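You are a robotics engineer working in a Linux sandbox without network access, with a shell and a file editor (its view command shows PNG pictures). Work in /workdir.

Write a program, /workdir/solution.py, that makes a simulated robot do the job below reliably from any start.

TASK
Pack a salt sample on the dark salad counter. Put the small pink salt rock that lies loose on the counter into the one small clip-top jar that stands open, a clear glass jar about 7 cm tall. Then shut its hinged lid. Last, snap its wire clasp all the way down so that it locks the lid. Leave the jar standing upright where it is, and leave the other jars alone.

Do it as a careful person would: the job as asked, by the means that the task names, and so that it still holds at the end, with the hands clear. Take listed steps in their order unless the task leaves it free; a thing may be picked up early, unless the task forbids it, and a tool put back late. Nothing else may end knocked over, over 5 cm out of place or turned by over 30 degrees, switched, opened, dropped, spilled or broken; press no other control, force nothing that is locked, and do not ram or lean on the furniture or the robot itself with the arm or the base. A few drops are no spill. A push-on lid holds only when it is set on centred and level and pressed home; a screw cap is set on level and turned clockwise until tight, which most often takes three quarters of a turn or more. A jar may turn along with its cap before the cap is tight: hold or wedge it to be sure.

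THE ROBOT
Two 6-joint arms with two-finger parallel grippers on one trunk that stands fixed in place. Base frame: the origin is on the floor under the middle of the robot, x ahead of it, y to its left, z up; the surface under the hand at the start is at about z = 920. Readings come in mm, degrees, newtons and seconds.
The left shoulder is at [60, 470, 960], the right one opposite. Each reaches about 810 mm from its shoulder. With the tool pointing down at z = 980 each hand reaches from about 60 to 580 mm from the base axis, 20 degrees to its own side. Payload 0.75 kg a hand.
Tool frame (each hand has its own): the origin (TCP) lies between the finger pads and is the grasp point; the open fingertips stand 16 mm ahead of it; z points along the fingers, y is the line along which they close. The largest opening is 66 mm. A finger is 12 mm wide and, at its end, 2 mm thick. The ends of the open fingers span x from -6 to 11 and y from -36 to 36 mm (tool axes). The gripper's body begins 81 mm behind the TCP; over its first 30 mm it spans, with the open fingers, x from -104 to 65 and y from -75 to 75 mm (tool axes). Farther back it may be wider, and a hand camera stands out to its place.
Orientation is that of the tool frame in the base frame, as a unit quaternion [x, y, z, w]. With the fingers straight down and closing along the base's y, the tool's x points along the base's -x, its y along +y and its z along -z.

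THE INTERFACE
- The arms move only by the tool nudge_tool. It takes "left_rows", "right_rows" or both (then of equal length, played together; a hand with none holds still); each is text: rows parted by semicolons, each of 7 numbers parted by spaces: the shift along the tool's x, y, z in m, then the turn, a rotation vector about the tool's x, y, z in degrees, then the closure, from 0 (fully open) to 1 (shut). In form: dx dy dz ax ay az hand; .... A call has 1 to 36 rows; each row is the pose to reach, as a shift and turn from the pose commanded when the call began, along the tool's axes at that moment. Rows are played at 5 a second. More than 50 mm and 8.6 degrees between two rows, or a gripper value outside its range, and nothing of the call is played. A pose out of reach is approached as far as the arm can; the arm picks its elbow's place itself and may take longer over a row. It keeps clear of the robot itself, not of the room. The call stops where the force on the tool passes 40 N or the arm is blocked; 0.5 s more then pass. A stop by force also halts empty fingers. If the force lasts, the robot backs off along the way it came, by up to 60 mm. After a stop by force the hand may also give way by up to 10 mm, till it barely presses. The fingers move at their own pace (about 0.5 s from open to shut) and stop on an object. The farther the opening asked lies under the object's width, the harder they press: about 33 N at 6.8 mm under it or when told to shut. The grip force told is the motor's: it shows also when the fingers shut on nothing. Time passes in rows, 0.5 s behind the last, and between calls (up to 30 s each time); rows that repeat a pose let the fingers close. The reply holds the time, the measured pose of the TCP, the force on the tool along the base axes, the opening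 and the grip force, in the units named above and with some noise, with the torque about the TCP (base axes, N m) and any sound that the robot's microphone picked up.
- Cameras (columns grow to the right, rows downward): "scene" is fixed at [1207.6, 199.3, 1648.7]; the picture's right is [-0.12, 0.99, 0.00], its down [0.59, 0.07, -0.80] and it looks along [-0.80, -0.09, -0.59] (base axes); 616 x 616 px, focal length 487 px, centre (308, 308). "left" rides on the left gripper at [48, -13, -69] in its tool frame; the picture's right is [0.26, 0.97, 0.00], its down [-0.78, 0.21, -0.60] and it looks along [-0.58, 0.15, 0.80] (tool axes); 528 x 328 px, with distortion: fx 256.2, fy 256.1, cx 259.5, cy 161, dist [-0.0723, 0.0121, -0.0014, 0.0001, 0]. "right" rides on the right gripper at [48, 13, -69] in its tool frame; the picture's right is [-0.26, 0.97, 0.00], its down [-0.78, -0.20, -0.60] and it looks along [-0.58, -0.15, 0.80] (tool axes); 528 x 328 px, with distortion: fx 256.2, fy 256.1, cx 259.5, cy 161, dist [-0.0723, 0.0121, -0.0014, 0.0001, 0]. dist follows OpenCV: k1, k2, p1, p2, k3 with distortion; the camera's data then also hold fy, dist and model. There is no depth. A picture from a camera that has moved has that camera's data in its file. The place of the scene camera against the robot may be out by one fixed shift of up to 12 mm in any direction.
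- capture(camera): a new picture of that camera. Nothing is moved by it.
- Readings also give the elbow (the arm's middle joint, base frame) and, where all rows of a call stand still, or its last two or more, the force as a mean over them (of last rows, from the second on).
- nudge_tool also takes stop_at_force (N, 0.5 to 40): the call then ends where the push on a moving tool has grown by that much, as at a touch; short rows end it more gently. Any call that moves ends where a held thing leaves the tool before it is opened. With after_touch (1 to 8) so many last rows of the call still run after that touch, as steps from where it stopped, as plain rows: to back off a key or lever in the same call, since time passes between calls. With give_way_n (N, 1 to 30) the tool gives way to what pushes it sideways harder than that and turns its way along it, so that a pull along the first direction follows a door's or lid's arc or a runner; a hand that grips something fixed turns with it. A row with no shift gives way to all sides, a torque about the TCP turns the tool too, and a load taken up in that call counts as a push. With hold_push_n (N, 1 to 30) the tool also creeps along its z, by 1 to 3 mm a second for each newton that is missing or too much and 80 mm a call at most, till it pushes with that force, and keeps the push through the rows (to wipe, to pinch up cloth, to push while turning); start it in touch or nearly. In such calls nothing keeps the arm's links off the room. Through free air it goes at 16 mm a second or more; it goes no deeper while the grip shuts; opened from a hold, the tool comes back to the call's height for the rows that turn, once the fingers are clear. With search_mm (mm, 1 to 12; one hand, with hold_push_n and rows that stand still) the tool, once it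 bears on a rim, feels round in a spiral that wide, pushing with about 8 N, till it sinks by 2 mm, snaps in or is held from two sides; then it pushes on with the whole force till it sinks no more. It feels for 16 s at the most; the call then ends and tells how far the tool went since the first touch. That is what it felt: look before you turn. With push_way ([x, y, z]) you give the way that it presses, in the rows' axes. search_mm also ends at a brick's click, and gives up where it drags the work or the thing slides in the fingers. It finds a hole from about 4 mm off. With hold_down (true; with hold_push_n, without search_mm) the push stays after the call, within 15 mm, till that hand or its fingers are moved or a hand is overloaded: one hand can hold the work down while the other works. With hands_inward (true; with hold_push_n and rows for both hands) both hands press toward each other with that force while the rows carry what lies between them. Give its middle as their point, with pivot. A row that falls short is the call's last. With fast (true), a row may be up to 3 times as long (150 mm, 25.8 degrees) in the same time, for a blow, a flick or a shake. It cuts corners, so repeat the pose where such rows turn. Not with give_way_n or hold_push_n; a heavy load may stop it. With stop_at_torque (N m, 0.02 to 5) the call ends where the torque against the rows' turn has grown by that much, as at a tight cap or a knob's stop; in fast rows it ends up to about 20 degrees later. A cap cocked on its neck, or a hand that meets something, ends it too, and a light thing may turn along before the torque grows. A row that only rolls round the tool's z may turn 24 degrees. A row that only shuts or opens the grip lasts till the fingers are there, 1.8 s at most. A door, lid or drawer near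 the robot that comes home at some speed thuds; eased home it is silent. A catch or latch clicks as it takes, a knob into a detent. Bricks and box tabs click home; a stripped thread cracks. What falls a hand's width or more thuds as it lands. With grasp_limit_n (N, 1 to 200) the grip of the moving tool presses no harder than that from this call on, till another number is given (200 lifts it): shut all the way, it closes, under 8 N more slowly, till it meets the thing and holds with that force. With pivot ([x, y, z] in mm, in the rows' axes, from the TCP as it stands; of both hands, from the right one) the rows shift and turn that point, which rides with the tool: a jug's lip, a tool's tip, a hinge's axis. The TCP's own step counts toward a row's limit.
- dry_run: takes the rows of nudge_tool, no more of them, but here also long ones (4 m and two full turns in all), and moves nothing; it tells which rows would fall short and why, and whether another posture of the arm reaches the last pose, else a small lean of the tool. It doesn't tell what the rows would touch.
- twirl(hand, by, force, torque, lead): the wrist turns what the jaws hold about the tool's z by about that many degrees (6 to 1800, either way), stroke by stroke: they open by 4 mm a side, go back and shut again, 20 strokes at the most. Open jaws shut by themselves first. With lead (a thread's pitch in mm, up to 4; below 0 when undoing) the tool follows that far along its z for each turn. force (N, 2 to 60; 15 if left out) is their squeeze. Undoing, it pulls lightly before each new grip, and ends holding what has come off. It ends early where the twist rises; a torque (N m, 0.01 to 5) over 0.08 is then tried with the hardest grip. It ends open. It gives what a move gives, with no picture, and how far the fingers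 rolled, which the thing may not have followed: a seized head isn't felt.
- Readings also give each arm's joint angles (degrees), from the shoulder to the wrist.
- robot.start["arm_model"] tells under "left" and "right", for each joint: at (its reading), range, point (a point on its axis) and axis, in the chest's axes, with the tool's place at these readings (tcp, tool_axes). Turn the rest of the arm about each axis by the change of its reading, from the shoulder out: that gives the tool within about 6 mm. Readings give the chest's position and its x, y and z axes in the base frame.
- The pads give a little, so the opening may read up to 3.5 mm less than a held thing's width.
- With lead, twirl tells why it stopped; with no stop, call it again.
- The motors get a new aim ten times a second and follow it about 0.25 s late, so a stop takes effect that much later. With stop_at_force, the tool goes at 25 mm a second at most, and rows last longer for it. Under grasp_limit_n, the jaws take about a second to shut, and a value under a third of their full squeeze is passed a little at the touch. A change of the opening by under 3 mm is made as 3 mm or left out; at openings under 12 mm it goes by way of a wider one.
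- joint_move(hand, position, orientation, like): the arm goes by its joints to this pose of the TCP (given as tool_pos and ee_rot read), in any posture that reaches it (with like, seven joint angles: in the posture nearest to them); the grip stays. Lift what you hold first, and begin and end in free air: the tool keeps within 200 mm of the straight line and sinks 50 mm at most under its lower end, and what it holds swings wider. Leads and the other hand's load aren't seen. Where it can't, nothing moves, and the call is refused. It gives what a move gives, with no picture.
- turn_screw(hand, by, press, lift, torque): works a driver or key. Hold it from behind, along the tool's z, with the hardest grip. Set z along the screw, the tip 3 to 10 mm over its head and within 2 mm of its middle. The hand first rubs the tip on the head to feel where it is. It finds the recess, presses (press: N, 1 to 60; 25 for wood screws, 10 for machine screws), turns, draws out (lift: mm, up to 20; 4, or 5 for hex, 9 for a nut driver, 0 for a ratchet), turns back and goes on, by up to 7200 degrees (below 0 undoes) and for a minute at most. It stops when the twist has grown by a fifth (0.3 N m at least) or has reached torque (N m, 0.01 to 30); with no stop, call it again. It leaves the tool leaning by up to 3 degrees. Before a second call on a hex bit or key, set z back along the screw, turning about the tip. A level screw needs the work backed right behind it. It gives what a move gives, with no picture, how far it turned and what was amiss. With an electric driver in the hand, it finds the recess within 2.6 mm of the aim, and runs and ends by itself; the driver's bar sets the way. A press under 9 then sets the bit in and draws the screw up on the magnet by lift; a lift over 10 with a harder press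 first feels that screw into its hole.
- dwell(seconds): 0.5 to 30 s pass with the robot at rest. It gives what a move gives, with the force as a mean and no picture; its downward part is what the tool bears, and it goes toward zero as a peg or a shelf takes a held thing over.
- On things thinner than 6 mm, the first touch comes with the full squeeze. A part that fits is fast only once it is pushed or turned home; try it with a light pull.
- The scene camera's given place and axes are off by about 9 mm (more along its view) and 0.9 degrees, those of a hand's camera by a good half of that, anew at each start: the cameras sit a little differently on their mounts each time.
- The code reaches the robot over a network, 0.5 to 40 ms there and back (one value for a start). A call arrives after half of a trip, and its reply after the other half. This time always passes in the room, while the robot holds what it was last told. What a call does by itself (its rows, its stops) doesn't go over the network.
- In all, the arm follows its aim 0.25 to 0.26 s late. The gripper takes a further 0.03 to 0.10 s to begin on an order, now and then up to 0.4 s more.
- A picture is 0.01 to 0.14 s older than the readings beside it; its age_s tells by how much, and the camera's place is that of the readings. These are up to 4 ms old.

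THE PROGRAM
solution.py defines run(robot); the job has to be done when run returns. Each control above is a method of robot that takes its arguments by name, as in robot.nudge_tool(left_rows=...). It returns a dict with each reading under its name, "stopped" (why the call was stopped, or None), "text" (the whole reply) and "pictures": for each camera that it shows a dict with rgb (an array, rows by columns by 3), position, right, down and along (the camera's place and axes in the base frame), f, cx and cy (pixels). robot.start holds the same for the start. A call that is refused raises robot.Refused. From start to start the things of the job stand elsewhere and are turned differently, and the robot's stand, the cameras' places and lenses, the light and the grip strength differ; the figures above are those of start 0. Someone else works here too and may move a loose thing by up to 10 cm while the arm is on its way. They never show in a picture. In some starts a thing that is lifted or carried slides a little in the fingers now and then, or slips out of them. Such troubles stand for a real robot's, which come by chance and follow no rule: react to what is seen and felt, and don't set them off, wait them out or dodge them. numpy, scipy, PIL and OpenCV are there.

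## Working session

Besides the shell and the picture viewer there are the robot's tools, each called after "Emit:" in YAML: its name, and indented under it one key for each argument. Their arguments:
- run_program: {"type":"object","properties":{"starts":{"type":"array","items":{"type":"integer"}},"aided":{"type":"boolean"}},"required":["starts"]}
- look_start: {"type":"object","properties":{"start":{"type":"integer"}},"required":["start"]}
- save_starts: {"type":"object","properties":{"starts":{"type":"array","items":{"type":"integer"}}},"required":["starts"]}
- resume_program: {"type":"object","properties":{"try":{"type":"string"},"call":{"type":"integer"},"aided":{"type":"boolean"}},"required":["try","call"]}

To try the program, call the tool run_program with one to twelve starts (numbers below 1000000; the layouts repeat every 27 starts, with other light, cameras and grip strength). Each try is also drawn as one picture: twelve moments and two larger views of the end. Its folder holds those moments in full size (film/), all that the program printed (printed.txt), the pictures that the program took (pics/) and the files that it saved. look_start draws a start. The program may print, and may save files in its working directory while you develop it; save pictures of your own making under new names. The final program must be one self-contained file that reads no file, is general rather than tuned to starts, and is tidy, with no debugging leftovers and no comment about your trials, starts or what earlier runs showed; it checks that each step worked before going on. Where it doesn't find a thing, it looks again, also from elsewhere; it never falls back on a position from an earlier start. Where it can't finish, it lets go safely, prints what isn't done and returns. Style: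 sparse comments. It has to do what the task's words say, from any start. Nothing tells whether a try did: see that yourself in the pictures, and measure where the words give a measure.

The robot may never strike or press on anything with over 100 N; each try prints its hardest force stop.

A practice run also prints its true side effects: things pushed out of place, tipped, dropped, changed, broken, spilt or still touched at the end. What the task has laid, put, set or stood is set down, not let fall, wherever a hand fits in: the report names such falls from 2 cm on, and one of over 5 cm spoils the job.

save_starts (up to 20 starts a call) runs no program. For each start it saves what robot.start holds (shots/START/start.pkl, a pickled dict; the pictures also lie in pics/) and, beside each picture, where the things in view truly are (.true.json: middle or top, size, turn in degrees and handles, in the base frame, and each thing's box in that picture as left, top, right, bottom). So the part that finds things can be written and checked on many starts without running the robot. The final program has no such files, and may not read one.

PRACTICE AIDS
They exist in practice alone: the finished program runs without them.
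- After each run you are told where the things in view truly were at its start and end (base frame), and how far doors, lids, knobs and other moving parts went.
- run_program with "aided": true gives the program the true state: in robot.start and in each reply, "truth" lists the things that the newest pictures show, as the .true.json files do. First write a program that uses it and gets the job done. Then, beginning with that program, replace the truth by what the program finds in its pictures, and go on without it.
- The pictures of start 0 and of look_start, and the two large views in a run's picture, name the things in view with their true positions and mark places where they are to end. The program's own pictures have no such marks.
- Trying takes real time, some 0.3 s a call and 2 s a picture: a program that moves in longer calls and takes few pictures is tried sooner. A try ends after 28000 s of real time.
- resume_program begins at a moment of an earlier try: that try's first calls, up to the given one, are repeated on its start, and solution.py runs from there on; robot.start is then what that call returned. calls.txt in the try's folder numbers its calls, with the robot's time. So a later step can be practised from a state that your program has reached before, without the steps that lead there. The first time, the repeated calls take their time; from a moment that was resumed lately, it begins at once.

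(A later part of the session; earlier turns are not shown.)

View /tmp/m0.png

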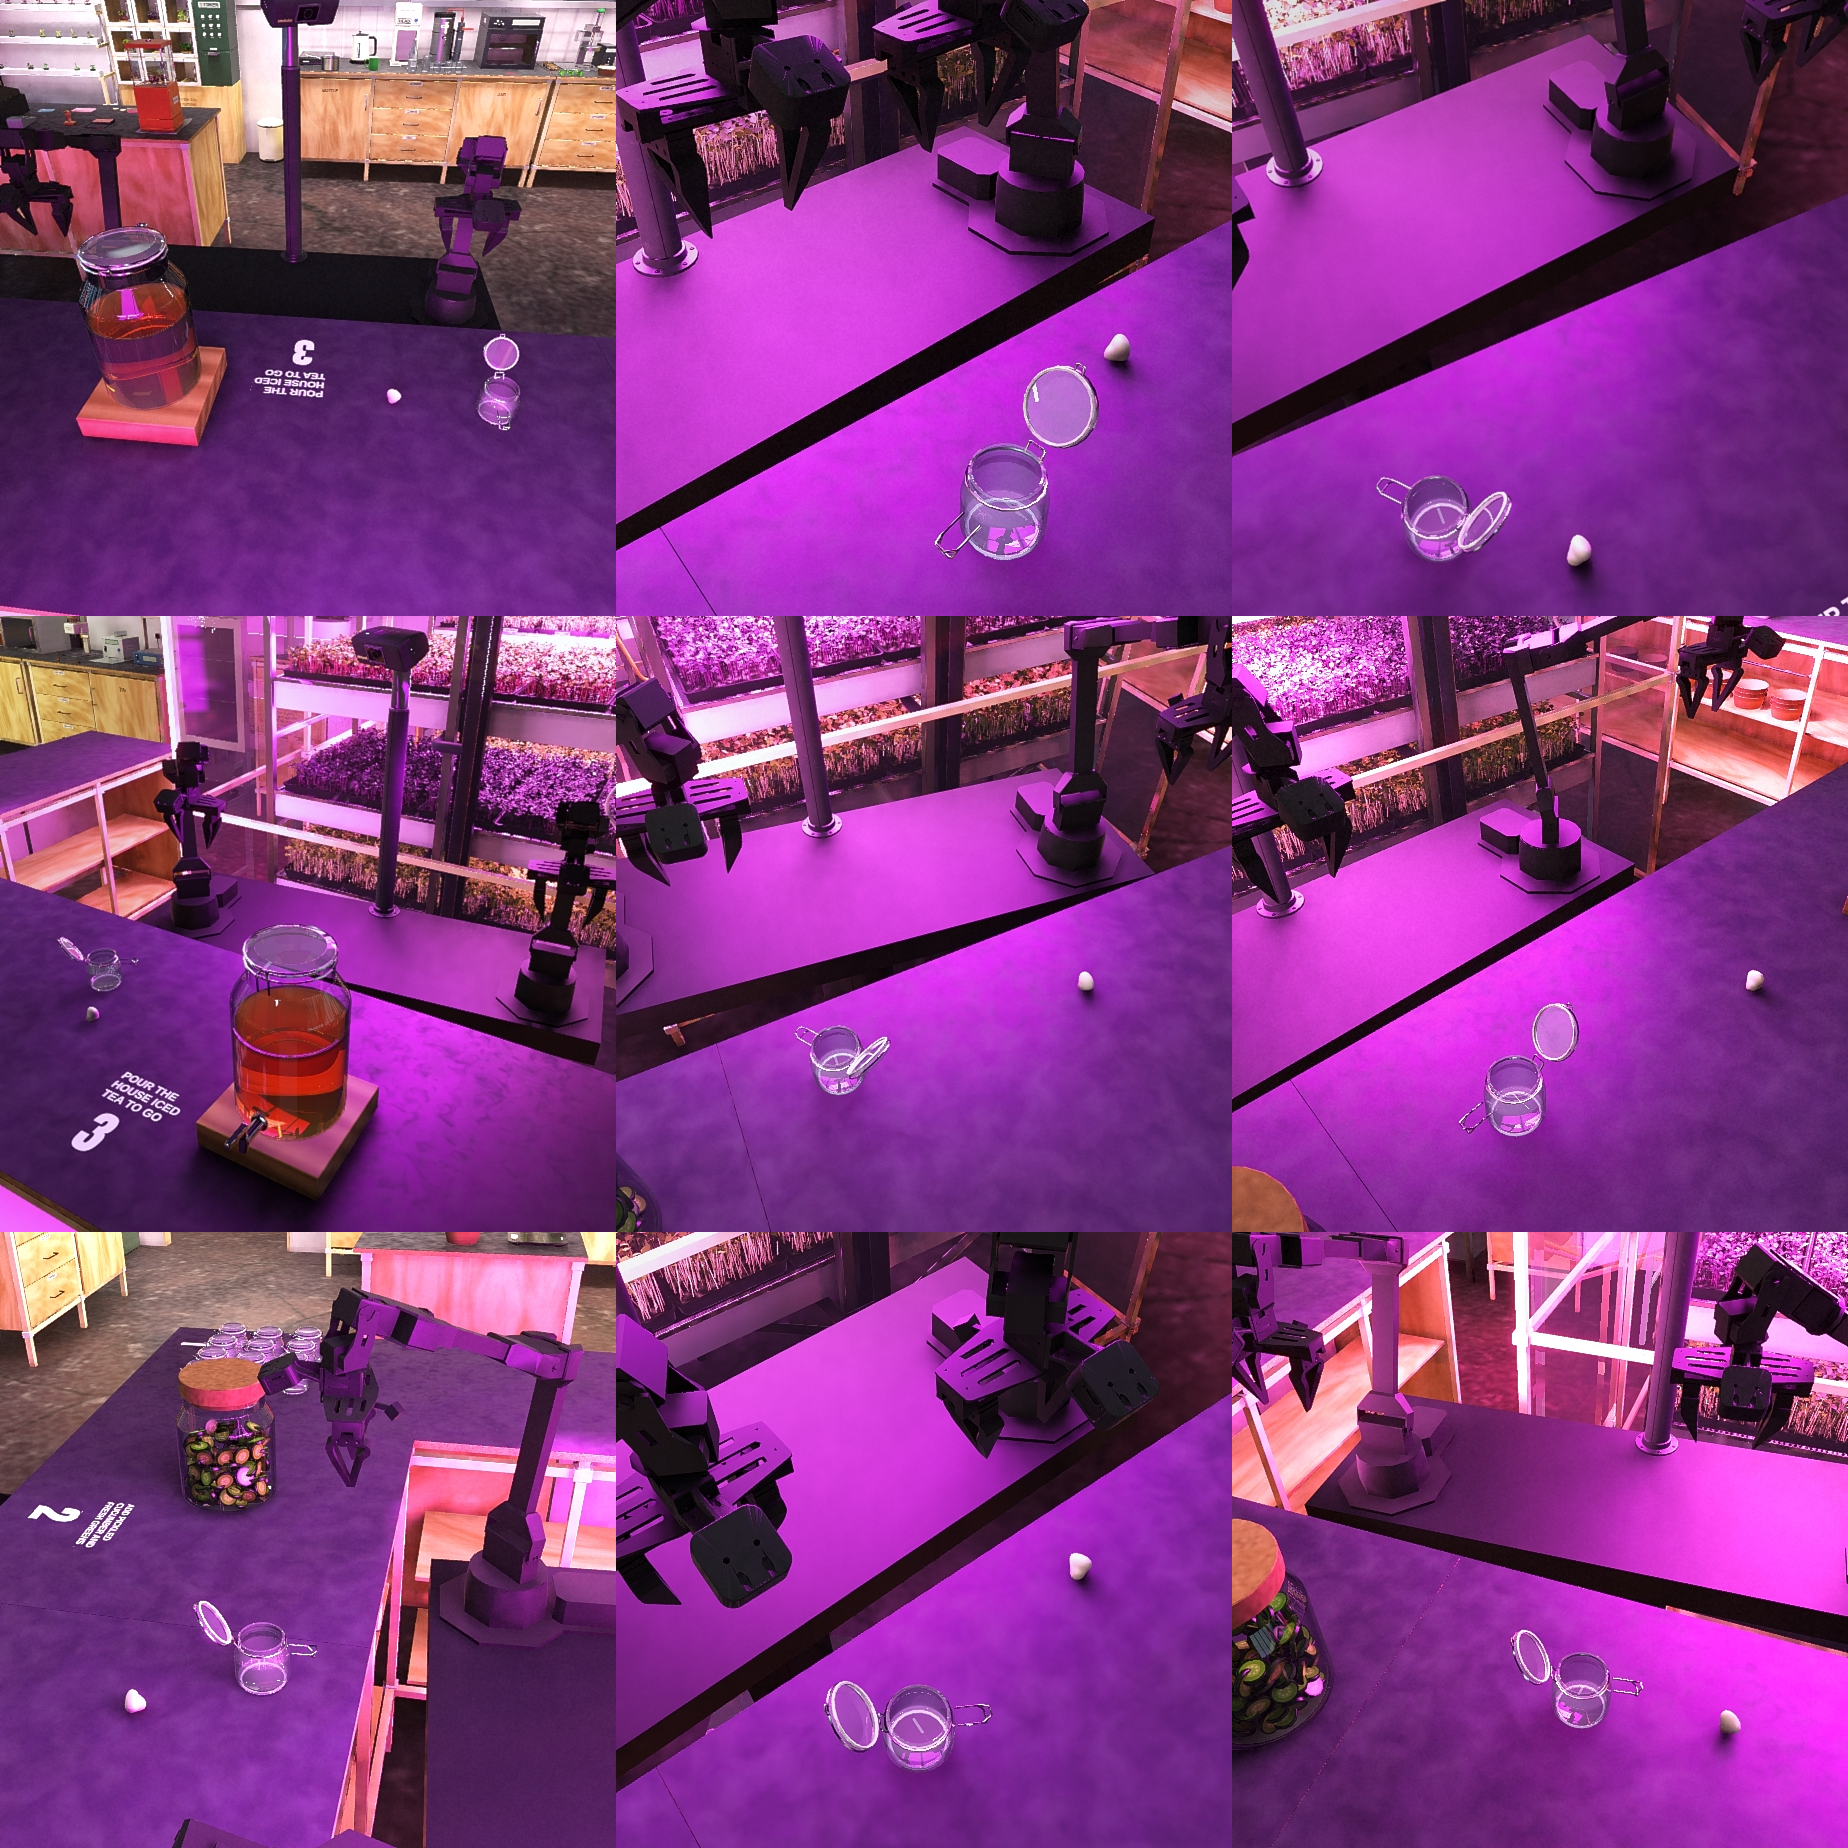

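View /tmp/m1.png

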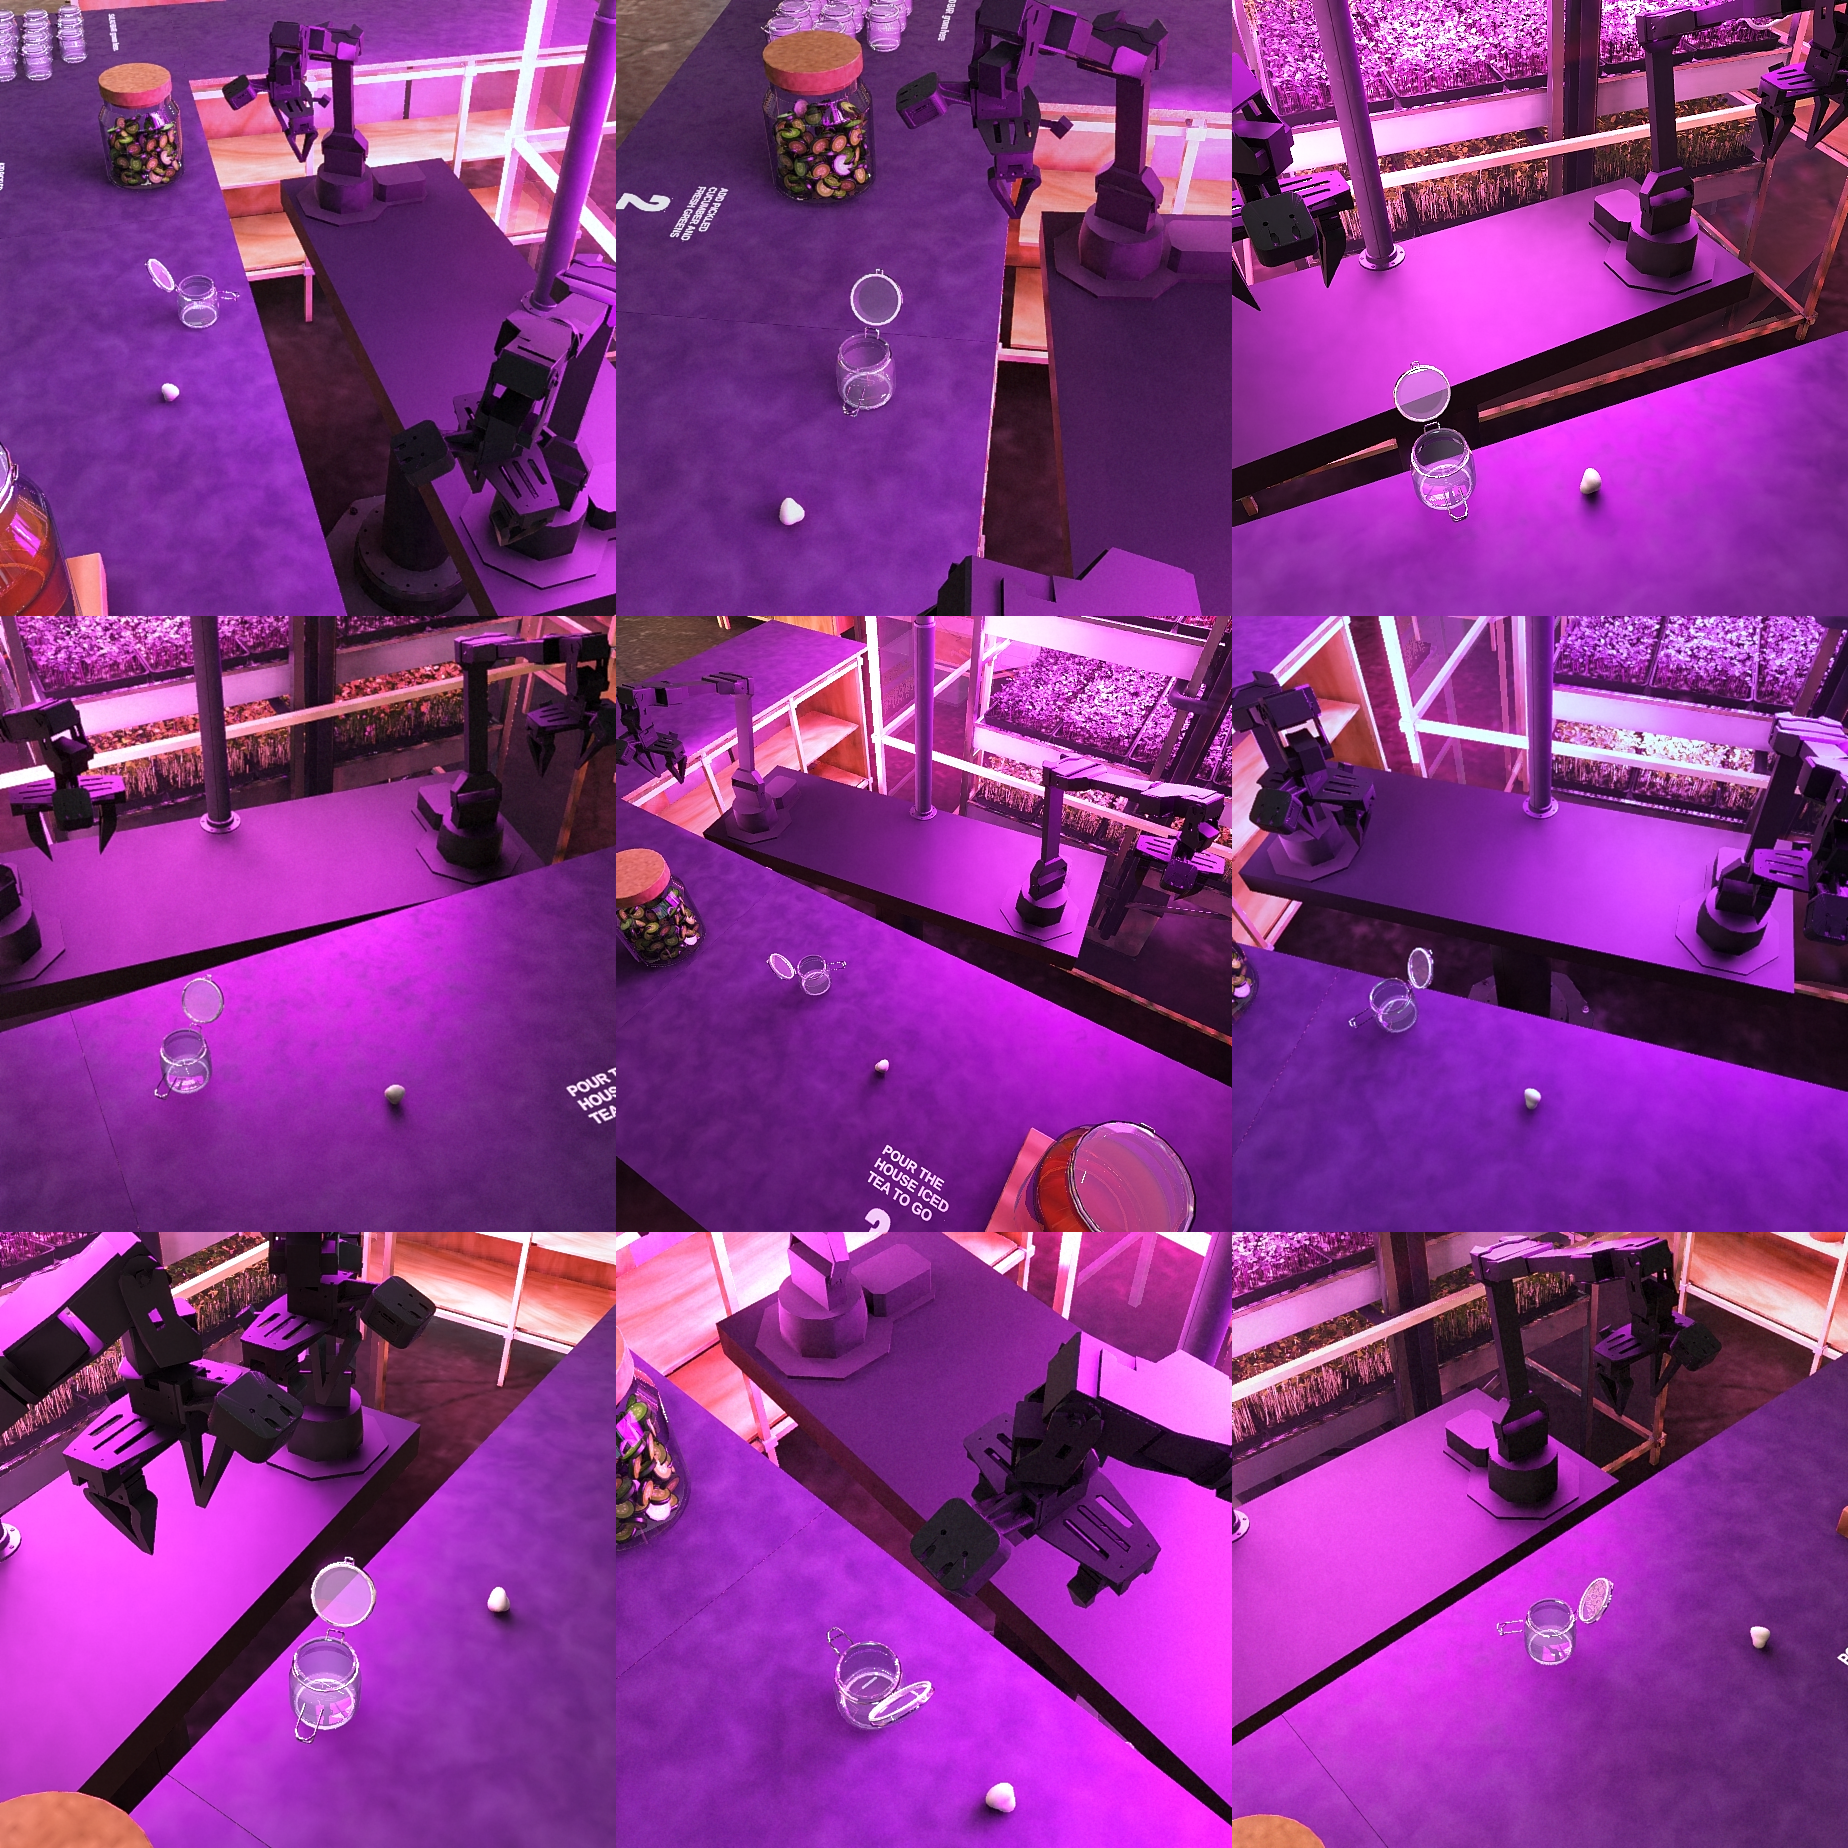

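View /tmp/m2.png

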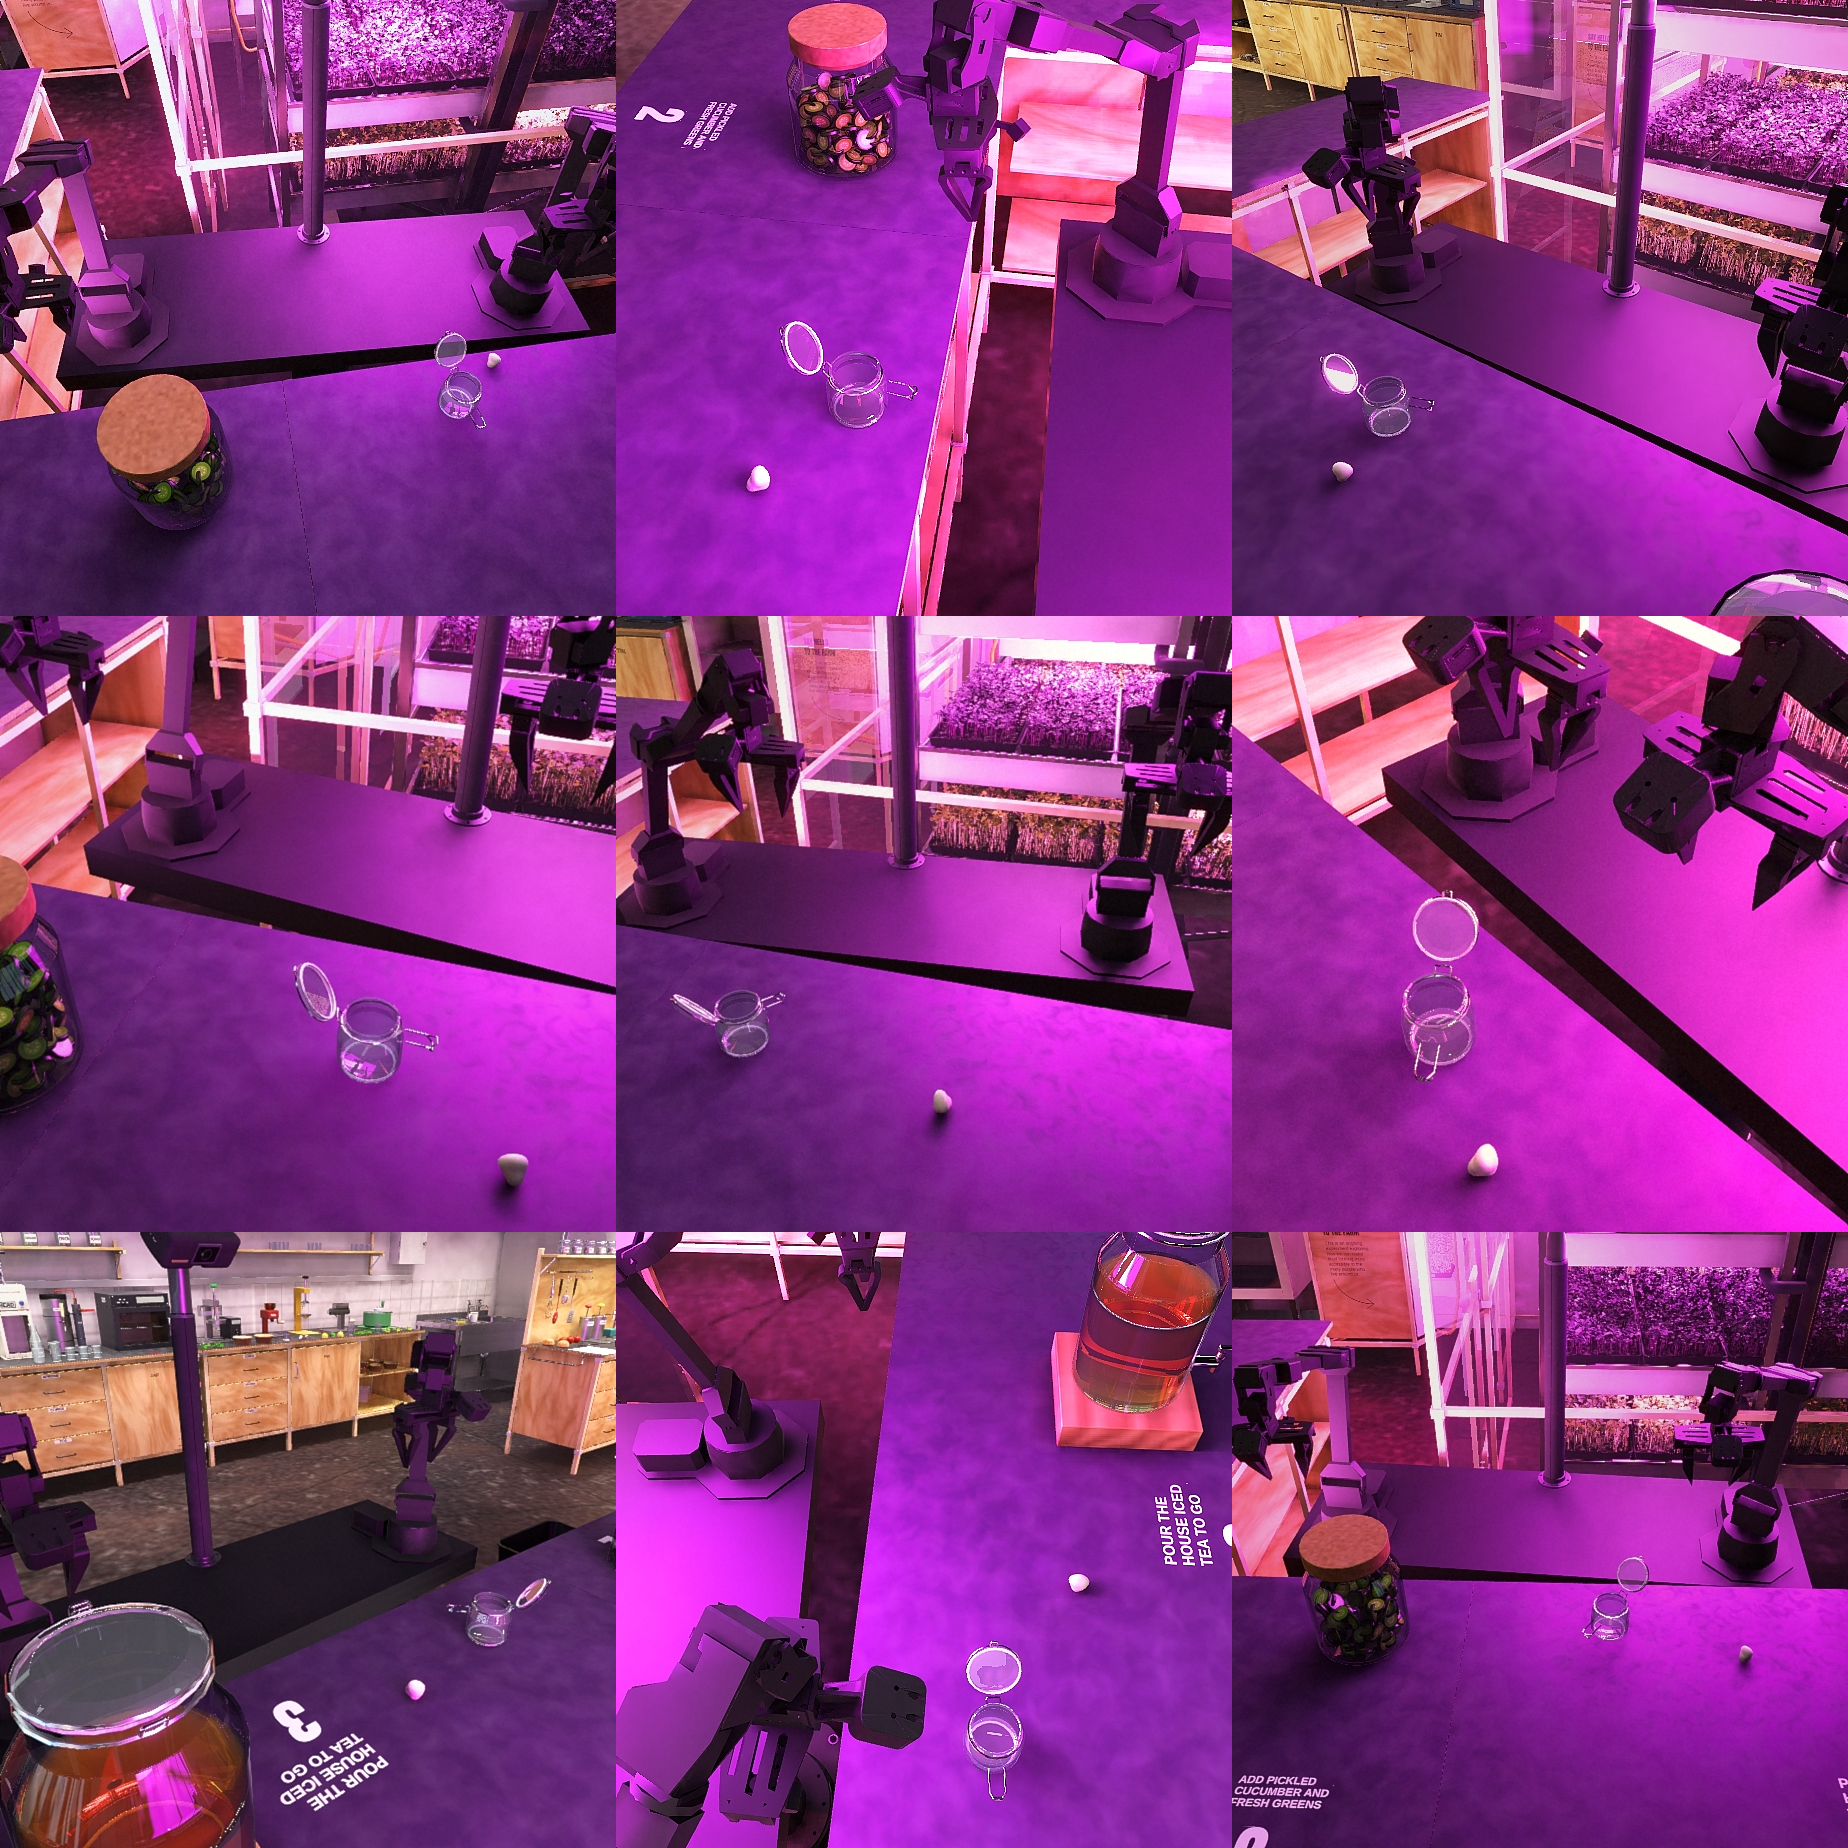

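```bash
cd /workdir; python3 -c "
import json,pickle
from PIL import Image
W=Image.new('RGB',(1800,1200))
for i,s in enumerate([1,7,15,16,21,23]):
    t=json.load(open(f'shots/{s}/pics/000_scene.true.json'))['things']
    d={x['name']:x for x in t}
    bs=[d[k]['box'] for k in ['clip-top jar','clip-top jar lid','clip-top jar clasp']]
    x0=min(b[0] for b in bs);y0=min(b[1] for b in bs);x1=max(b[2] for b in bs);y1=max(b[3] for b in bs)
    cx,cy=(x0+x1)//2,(y0+y1)//2;h=max(x1-x0,y1-y0)//2+8
    W.paste(Image.open(f'shots/{s}/pics/000_scene.png').crop((cx-h,cy-h,cx+h,cy+h)).resize((600,600),Image.LANCZOS),(600*(i%3),600*(i//3)))
W.save('/tmp/z.png')
import numpy as np
names=set()
for s in range(27):
    d={}
    for c in ['scene','left','right']:
        for x in json.load(open(f'shots/{s}/pics/000_{c}.true.json'))['things']: d.setdefault(x['name'],x)
    names|=set(d)
    j=d['clip-top jar'];l=d['clip-top jar lid'];c=d['clip-top jar clasp']
    a=np.radians(j['yaw']-90);R=np.array([[np.cos(a),np.sin(a),0],[-np.sin(a),np.cos(a),0],[0,0,1]])
    o=np.array(j['centre']);o[2]=j['foot_top_z'][0]
    f=lambda p:np.round(R@(np.array(p)-o),1).tolist()
    if s<8:print(s,f(l['pivot']),f(l['centre']),f(l['handles'][0]),f(c['pivot']),f(c['centre']),f(c['handles'][0]))
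    print(s,'dist L %d R %d'%(np.hypot(o[0]-60,o[1]-470),np.hypot(o[0]-60,o[1]+470)), 'rock L %d R %d'%(np.hypot(d['small pink salt rock']['centre'][0]-60,d['small pink salt rock']['centre'][1]-470),np.hypot(d['small pink salt rock']['centre'][0]-60,d['small pink salt rock']['centre'][1]+470)),'claspdir',(j['yaw']-90+180)%360-180,[(k,v['centre'],v.get('size')) for k,v in d.items() if 'size' in v and v['size'][2]>100])
print(names)
"
```

```text
0 [-36.0, 0.7, 74.0] [-60.1, 0.9, 101.0] [-78.1, 0.3, 126.0] [38.0, -0.7, 46.0] [58.0, 0.0, 38.0] [67.1, -0.7, 36.0]
0 dist L 450 R 1060 rock L 469 R 881 claspdir -2.0 [('iced tea dispenser', [513.0, -171.0, 1115.0], [180.0, 228.0, 290.0])]
1 [-36.0, 0.3, 74.0] [-61.0, 0.1, 101.0] [-79.1, -0.2, 126.0] [37.0, -0.3, 46.0] [57.0, 0.0, 38.0] [66.0, -0.3, 36.0]
1 dist L 639 R 607 rock L 414 R 767 claspdir -88.0 [('big pickle jar', [425.0, -433.0, 1020.0], [172.0, 172.0, 200.0])]
2 [-36.2, 1.0, 74.0] [-60.8, 0.7, 101.0] [-78.7, 0.6, 126.0] [37.1, 0.8, 46.0] [56.8, 0.1, 38.0] [65.7, 0.2, 36.0]
2 dist L 717 R 551 rock L 704 R 692 claspdir -154.0 []
3 [-36.2, -1.0, 74.0] [-61.0, 0.0, 101.0] [-78.7, -0.9, 126.0] [37.5, -0.5, 46.0] [57.4, -0.5, 38.0] [66.6, -0.4, 36.0]
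3 dist L 996 R 454 rock L 1010 R 577 claspdir 139.0 []
4 [-36.1, 0.2, 74.0] [-61.3, 0.3, 101.0] [-78.5, -0.1, 125.0] [37.4, 0.1, 46.0] [57.7, -0.3, 38.0] [66.3, -0.1, 36.0]
4 dist L 701 R 534 rock L 424 R 836 claspdir -146.0 [('big pickle jar', [575.0, -429.0, 1022.0], [172.0, 172.0, 200.0]), ('iced tea dispenser', [661.0, 720.0, 1117.0], [180.0, 228.0, 290.0])]
5 [-36.1, -0.1, 74.0] [-61.2, -0.3, 101.0] [-78.3, 0.2, 125.0] [37.2, -0.8, 46.0] [57.3, -1.0, 38.0] [66.3, -0.2, 35.0]
5 dist L 666 R 637 rock L 534 R 989 claspdir -95.0 [('big pickle jar', [582.0, -349.0, 1016.0], [172.0, 172.0, 200.0])]
6 [-35.7, 0.0, 74.0] [-61.0, -0.1, 101.0] [-79.1, -0.6, 126.0] [37.6, -0.7, 46.0] [57.9, 0.1, 38.0] [66.1, -0.4, 36.0]
6 dist L 718 R 455 rock L 737 R 619 claspdir -162.0 []
7 [-37.1, 0.2, 74.0] [-61.7, -0.0, 101.0] [-78.7, 0.3, 126.0] [36.7, 0.7, 46.0] [56.8, 0.9, 38.0] [65.7, 0.9, 36.0]
7 dist L 591 R 572 rock L 371 R 782 claspdir 63.0 []
8 dist L 641 R 667 rock L 510 R 796 claspdir 108.0 [('big pickle jar', [609.0, -367.0, 1026.0], [172.0, 172.0, 200.0])]
9 dist L 655 R 588 rock L 583 R 778 claspdir 176.0 []
10 dist L 659 R 536 rock L 553 R 724 claspdir 80.0 []
11 dist L 666 R 505 rock L 598 R 669 claspdir -6.0 []
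12 dist L 836 R 531 rock L 731 R 789 claspdir -43.0 [('iced tea dispenser', [676.0, 609.0, 1124.0], [180.0, 228.0, 290.0])]
13 dist L 637 R 733 rock L 639 R 981 claspdir 137.0 [('big pickle jar', [592.0, -320.0, 1016.0], [172.0, 172.0, 200.0])]
14 dist L 667 R 557 rock L 553 R 804 claspdir -45.0 [('big pickle jar', [500.0, -401.0, 1023.0], [172.0, 172.0, 200.0])]
15 dist L 587 R 537 rock L 499 R 775 claspdir -76.0 [('big pickle jar', [390.0, -374.0, 1016.0], [172.0, 172.0, 200.0])]
16 dist L 514 R 660 rock L 388 R 792 claspdir -96.0 [('big pickle jar', [475.0, -308.0, 1026.0], [172.0, 172.0, 200.0])]
17 dist L 455 R 759 rock L 556 R 1044 claspdir -135.0 [('big pickle jar', [574.0, -291.0, 1016.0], [172.0, 172.0, 200.0])]
18 dist L 404 R 743 rock L 281 R 805 claspdir 16.0 [('big pickle jar', [458.0, -298.0, 1015.0], [172.0, 172.0, 200.0])]
19 dist L 658 R 520 rock L 617 R 674 claspdir -177.0 [('iced tea dispenser', [750.0, 510.0, 1115.0], [180.0, 228.0, 290.0])]
20 dist L 670 R 570 rock L 724 R 666 claspdir 123.0 [('iced tea dispenser', [710.0, 545.0, 1122.0], [180.0, 228.0, 290.0])]
21 dist L 612 R 714 rock L 590 R 901 claspdir 109.0 []
22 dist L 713 R 591 rock L 579 R 857 claspdir 150.0 [('big pickle jar', [463.0, -452.0, 1021.0], [172.0, 172.0, 200.0])]
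23 dist L 644 R 552 rock L 575 R 688 claspdir 43.0 []
24 dist L 523 R 779 rock L 681 R 631 claspdir -153.0 [('iced tea dispenser', [581.0, -483.0, 1119.0], [180.0, 228.0, 290.0])]
25 dist L 680 R 548 rock L 625 R 805 claspdir -90.0 [('iced tea dispenser', [737.0, 492.0, 1124.0], [180.0, 228.0, 290.0])]
26 dist L 471 R 721 rock L 408 R 963 claspdir -39.0 [('big pickle jar', [472.0, -301.0, 1016.0], [172.0, 172.0, 200.0])]
{'small pink salt rock', 'iced tea dispenser clasp', 'wooden block', 'big cork lid', 'clump of cucumber slices', 'iced tea dispenser', 'clip-top jar lid', 'clip-top jar clasp', 'iced tea dispenser lid', 'big pickle jar', 'clip-top jar', 'iced tea dispenser tap'}
```

View /tmp/z.png

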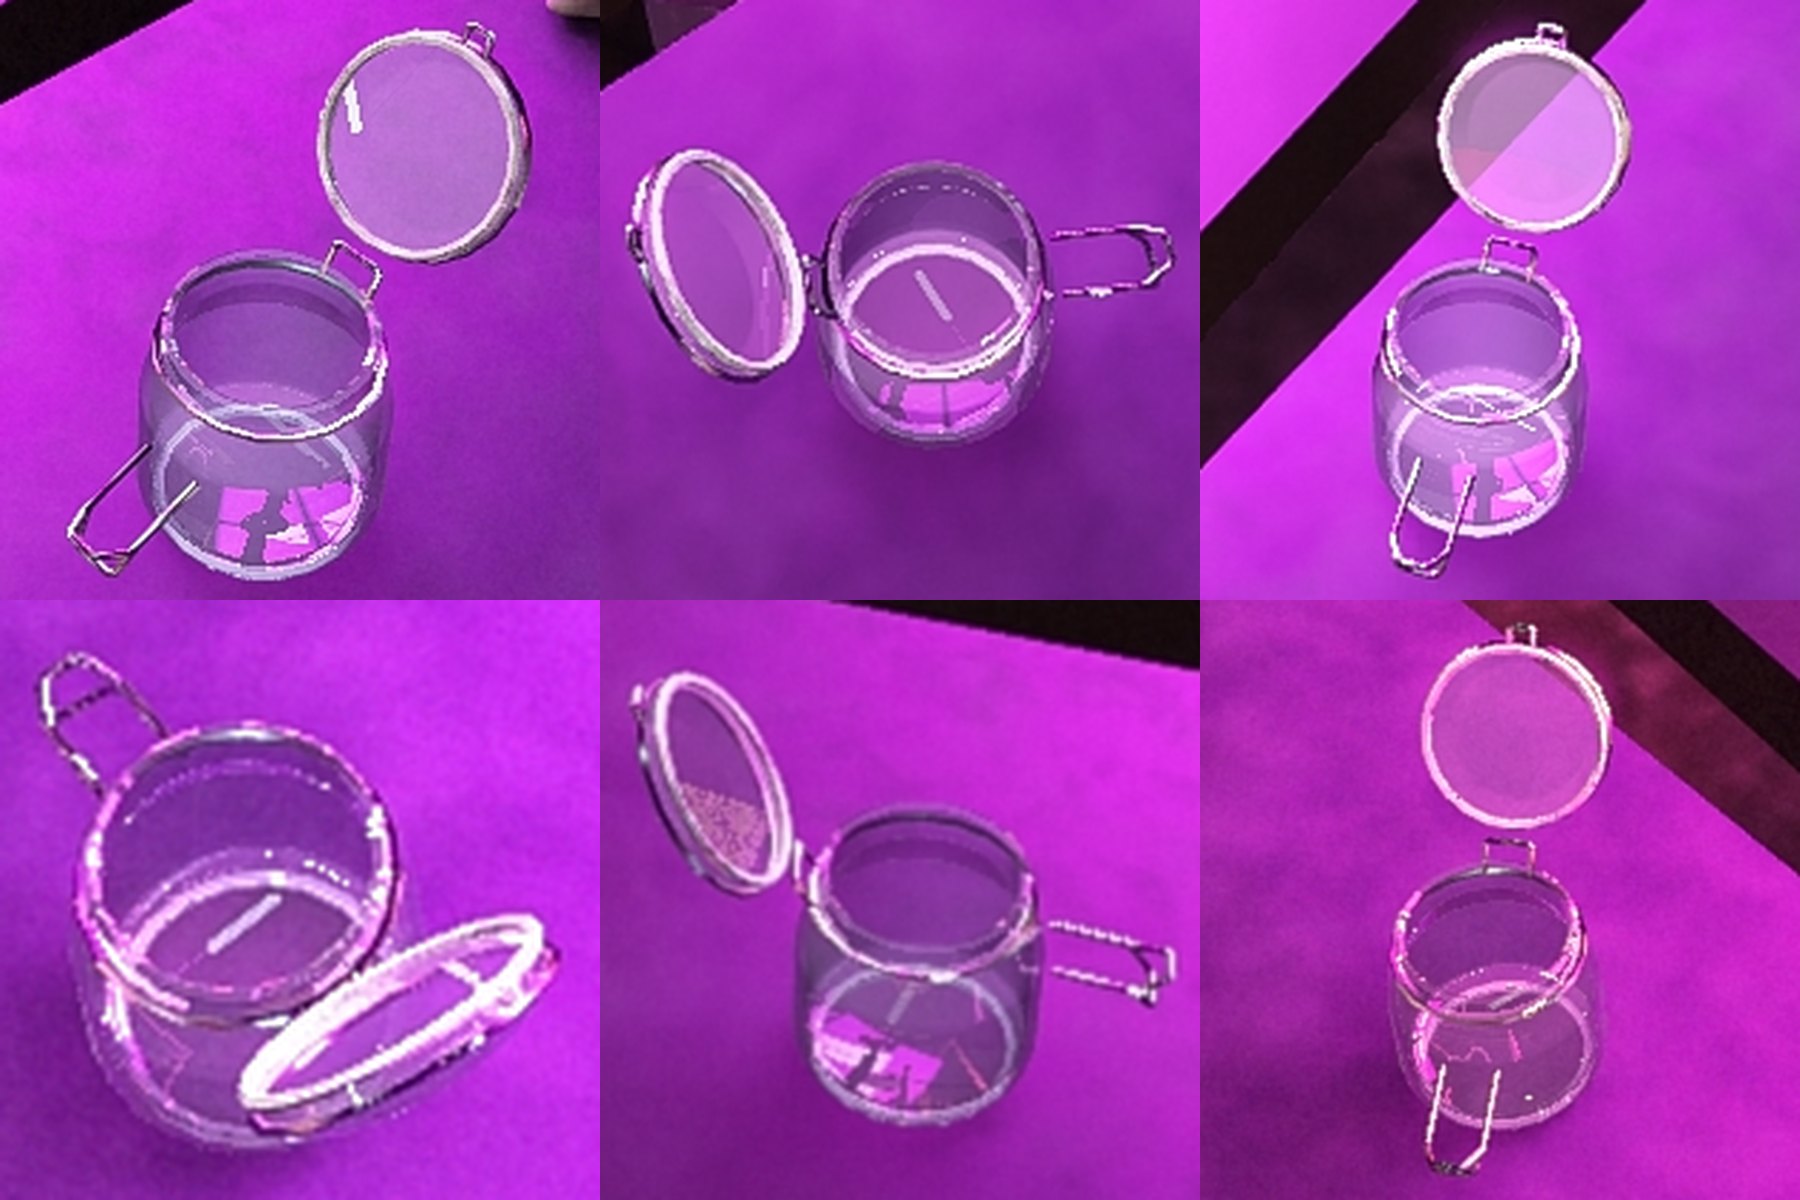

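```bash
mkdir -p /workdir/dev && cd /workdir && cat > dev/base.py <<'EOF'
import pickle, time
import numpy as np
import cv2
from scipy.spatial.transform import Rotation as Rot

def Rz(a): return Rot.from_euler('z', a, degrees=True).as_matrix()
def Ry(a): return Rot.from_euler('y', a, degrees=True).as_matrix()
def Rx(a): return Rot.from_euler('x', a, degrees=True).as_matrix()
DOWN = np.diag([-1., 1., -1.])
def orient(az, lean=0., roll=0.):
    return Rz(az) @ Ry(-lean) @ DOWN @ Rz(roll)
np.set_printoptions(precision=1, suppress=True, linewidth=200)
LOG = []
class Arm:
    def __init__(s, robot, side):
        s.robot, s.side = robot, side
        s.read(robot.start)
        s.cp, s.cR = s.p.copy(), s.R.copy()
        s.grip = 0.
        s.sh = np.array([60., 470. if side == 'left' else -470., 960.])
    def read(s, r):
        s.last = r
        s.p = np.array(r[s.side + '_tool_pos'], float)
        s.R = Rot.from_quat(r[s.side + '_ee_rot']).as_matrix()
        s.F = np.array(r[s.side + '_ft_force']); s.w = r[s.side + '_grip_width']
        s.q = np.array(r[s.side + '_joint angles'])
    def az(s, p): return np.degrees(np.arctan2(p[1] - s.sh[1], p[0] - s.sh[0]))
    def show(s, tag=''):
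        r = s.last
        print(tag, s.side[0], 't%.1f' % r['t'], 'p', s.p, 'err', s.p - s.cp, 'rerr', Rot.from_matrix(s.R @ s.cR.T).as_rotvec(degrees=True), 'F', s.F, 'w', s.w, r[s.side + '_gripper_force'], r['stopped'] or '', r.get('sound', ''))
    def path(s, poses, **kw):
        rows = []
        for p, R, g in poses:
            d = s.cR.T @ (np.array(p) - s.cp) / 1000
            a = Rot.from_matrix(s.cR.T @ R).as_rotvec(degrees=True)
            rows.append(' '.join('%.6f' % v for v in (*d, *a, g)))
        r = s.robot.nudge_tool(**{s.side + '_rows': '; '.join(rows)}, **kw)
        s.read(r)
        s.cp, s.cR, s.grip = np.array(poses[-1][0], float), poses[-1][1], poses[-1][2]
        return r
    def go(s, p=None, R=None, g=None, step=25., hold=0, **kw):
        p = s.cp if p is None else np.array(p, float); R = s.cR if R is None else R; g = s.grip if g is None else g
        rv = Rot.from_matrix(s.cR.T @ R).as_rotvec()
        n = int(max(1, np.ceil(np.linalg.norm(p - s.cp) / step), np.ceil(np.degrees(np.linalg.norm(rv)) / 7)))
        poses = [(s.cp + (p - s.cp) * i / n, s.cR @ Rot.from_rotvec(rv * i / n).as_matrix(), g) for i in range(1, n + 1)]
        poses += poses[-1:] * hold
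        for i in range(0, len(poses), 36):
            r = s.path(poses[i:i + 36], **kw)
            if r['stopped']: break
        return r
    def jump(s, p, R):
        r = s.robot.joint_move(hand=s.side, position=[float(v) for v in p], orientation=Rot.from_matrix(R).as_quat().tolist())
        s.read(r); s.cp, s.cR = np.array(p, float), R
        return r
def snap(robot, cam, tag=''):
    r = robot.capture(camera=cam)
    LOG.append((tag, cam, r))
    pickle.dump(LOG, open('log.pkl', 'wb'))
    return r
def truth(r):
    t = r.get('truth')
    if isinstance(t, dict): t = t.get('things', t)
    return {x['name']: x for x in t} if t else {}
EOF
cat dev/base.py > solution.py; cat >> solution.py <<'EOF'
def run(robot):
    print(robot.start.keys()); print(str(robot.start['truth'])[:300])
    T = truth(robot.start)
    j = T['clip-top jar']; J = np.array(j['centre']); J[2] = j['foot_top_z'][0]
    a = Arm(robot, 'left')
    az = a.az(J)
    r = a.jump(J + [-20, 0, 220], orient(az)); print(r['text'], r.keys()); a.show()
    r = snap(robot, 'left'); print(r.keys(), r['text'])
    r = a.go(J + [0, 0, 150], orient(az)); print(r['text'], r.keys(), r['pictures'].keys()); a.show(); snap(robot, 'left')
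    r = robot.dwell(seconds=2); a.read(r); a.show('dwell')
    print(robot.dry_run(left_rows='-0.3 0 0 0 0 0 0; -0.5 0 0 0 0 0 0')['text'])
    for roll in (90, 170, -90):
        a.go(J + [0, 0, 170], a.cR); a.go(J + [0, 0, 170], orient(az, 0, roll/2 if roll<0 else roll/1.2) if roll>0 else orient(az,0,40))
        a.go(J + [10, 0, 150], orient(az, 0, roll)); a.show(); snap(robot, 'left')
    a.go(g=1); a.show(); snap(robot, 'left'); snap(robot, 'scene')
    a.go(g=.5); a.show(); snap(robot, 'left')
    a.go(g=0)
    a.go(J + [0, -100, 170], orient(az + 60, 20)); a.show(); snap(robot, 'left')
    a.go(J + [0, -90, 80], orient(az + 80, 50)); a.show(); snap(robot, 'left')
    a.go(J + [0, -70, 50], orient(az + 80, 65)); a.show(); snap(robot, 'left'); snap(robot, 'scene')
EOF
```

```text
(no output)
```

Emit:
run_program:
  starts: [0]
  aided: true

```text
start 0: the program ran to its end; ended at 33 s after 31 calls; force stops 0; side effects: none; picture: runs/003_start0/film.png
truly, at the start (base frame, mm): small pink salt rock middle [496.0, 296.0, 935.0], turned 100.0 degrees; clip-top jar middle [510.0, 490.0, 956.0], turned 88.0 degrees; clip-top jar lid middle [450.0, 493.0, 1021.0], turned to 125.0 degrees (shut 0.0, open 125.0); clip-top jar clasp middle [568.0, 488.0, 958.0], turned to 100.0 degrees (shut 0.0, open 100.0); iced tea dispenser clasp middle [465.0, -171.0, 1255.0], turned to 0.0 degrees (shut 0.0, open 100.0); iced tea dispenser middle [513.0, -171.0, 1115.0], turned -90.0 degrees; iced tea dispenser lid middle [541.0, -171.0, 1267.0], turned to -0.0 degrees (shut 0.0, open 125.0); wooden block middle [541.0, -171.0, 945.0], turned -90.0 degrees
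truly, at the end (base frame, mm): small pink salt rock middle [496.0, 296.0, 935.0], turned 100.0 degrees; clip-top jar middle [510.0, 490.0, 956.0], turned 88.0 degrees; clip-top jar lid middle [450.0, 493.0, 1021.0], turned to 125.0 degrees (shut 0.0, open 125.0); clip-top jar clasp middle [568.0, 488.0, 958.0], turned to 100.0 degrees (shut 0.0, open 100.0); iced tea dispenser clasp middle [465.0, -171.0, 1255.0], turned to 0.0 degrees (shut 0.0, open 100.0); iced tea dispenser middle [513.0, -171.0, 1115.0], turned -90.0 degrees; iced tea dispenser lid middle [541.0, -171.0, 1267.0], turned to -0.0 degrees (shut 0.0, open 125.0); wooden block middle [541.0, -171.0, 945.0], turned -90.0 degrees
truly, parts that move: clip-top jar lid turns from 0 (shut) to 125 (open) degrees: 125 at the start, 125 to 125 on the way, 125 at the end; clip-top jar clasp turns from 0 (shut) to 100 (open) degrees: 100 at the start, 100 to 100 on the way, 100 at the end; iced tea dispenser clasp turns from 0 (shut) to 100 (open) degrees: 0 at the start, 0 to 0 on the way, 0 at the end; iced tea dispenser lid turns from 0 (shut) to 125 (open) degrees: -0 at the start, -0 to -0 on the way, -0 at the end
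 w 66.1 0.1  
dict_keys(['stopped', 'text', 'taken', 'truth', 'pictures']) taken
t: 2.5
left_tool_pos: [510.0, 489.2, 1069.1]
left_ee_rot: [-0.021, 1.0, 0.0, -0.004]
left_ft_force: [3.1, 0.2, 6.5]
left_ft_torque: [-0.09, 0.37, 0.0]
left_grip_width: 66.1
left_gripper_force: 0.1
left_joint angles: [-2.5, 19.4, 0.0, 61.9, 0.0, 99.3, -0.1]
left_elbow: [216.0, 476.9, 1223.2]
right_tool_pos: [300.4, -469.8, 1157.7]
right_ee_rot: [0.002, 1.0, 0.001, -0.003]
right_ft_force: [-1.2, 0.4, -1.9]
right_ft_torque: [-0.02, -0.29, -0.03]
right_grip_width: 66.1
right_gripper_force: 0.1
right_joint angles: [0.0, -19.3, 0.0, 90.9, 0.1, 108.8, 0.1]
right_elbow: [17.0, -470.0, 1263.0]
left joints allow a turn about the tool's z of: [170.0, -170.0]
chest position: [-0.0, 0.1, 960.1]
chest axes: [[1.0, 0.0, 0.0], [0.0, 1.0, 0.0], [0.0, 0.0, 1.0]] dict_keys(['stopped', 'text', 't', 'left_tool_pos', 'left_ee_rot', 'left_ft_force', 'left_ft_torque', 'left_grip_width', 'left_gripper_force', 'left_joint angles', 'left_elbow', 'right_tool_pos', 'right_ee_rot', 'right_ft_force', 'right_ft_torque', 'right_grip_width', 'right_gripper_force', 'right_joint angles', 'right_elbow', "left joints allow a turn about the tool's z of", 'chest position', 'chest axes', 'truth', 'pictures']) dict_keys([])
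 l t2.5 p [ 510.   489.2 1069.1] err [ 0.  -0.8 -0.9] rerr [-0.   0.5 -0.1] F [3.1 0.2 6.5] w 66.1 0.1  
dwell l t5.1 p [ 510.1  489.4 1068.1] err [ 0.1 -0.6 -1.9] rerr [-0.   0.5 -0.1] F [3.4 0.6 6.8] w 66.1 0.0  
left hand would fall short: row 1, 2 (row 1: the arm is stretched; short by 229.0 mm and 0.0 degrees; no clear posture reaches the last pose from here)
 l t9.8 p [ 519.3  490.5 1069.7] err [-0.7  0.5 -0.3] rerr [0.2 0.2 0.5] F [2.9 0.1 7.5] w 66.1 0.0  
 l t14.2 p [ 519.8  490.1 1068.4] err [-0.2  0.1 -1.6] rerr [0.1 0.5 0.2] F [-1.8 -1.   5.4] w 66.1 0.0  
 l t23.7 p [ 519.6  490.6 1065. ] err [-0.4  0.6 -5. ] rerr [ 0.2  0.9 -0.1] F [-15.1   0.6  -5.4] w 66.1 0.1  
 l t24.9 p [ 520.8  489.9 1064.6] err [ 0.8 -0.1 -5.4] rerr [-0.   0.6 -0.1] F [ 8.4 -0.1  8. ] w 0.0 23.3  
 l t26.3 p [ 520.9  490.  1064.6] err [ 0.9  0.  -5.4] rerr [ 0.1  0.6 -0.1] F [9.8 0.9 5.8] w 33.1 0.0  
 l t29.5 p [ 514.7  389.5 1069.8] err [  4.7  -0.5 -20.2] rerr [0.4 2.7 0.2] F [23.7 -7.7  8.5] w 66.1 0.1  
 l t31.3 p [510.9 399.3 997.7] err [ 0.9 -0.7 -2.3] rerr [-0.8  0.  -0.3] F [1.1 0.2 3.8] w 66.1 0.1  
 l t32.5 p [510.1 419.  967.3] err [ 0.1 -1.  -2.7] rerr [-0.9  0.3  0.1] F [2.1 0.6 3.9] w 66.1 0.0
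```

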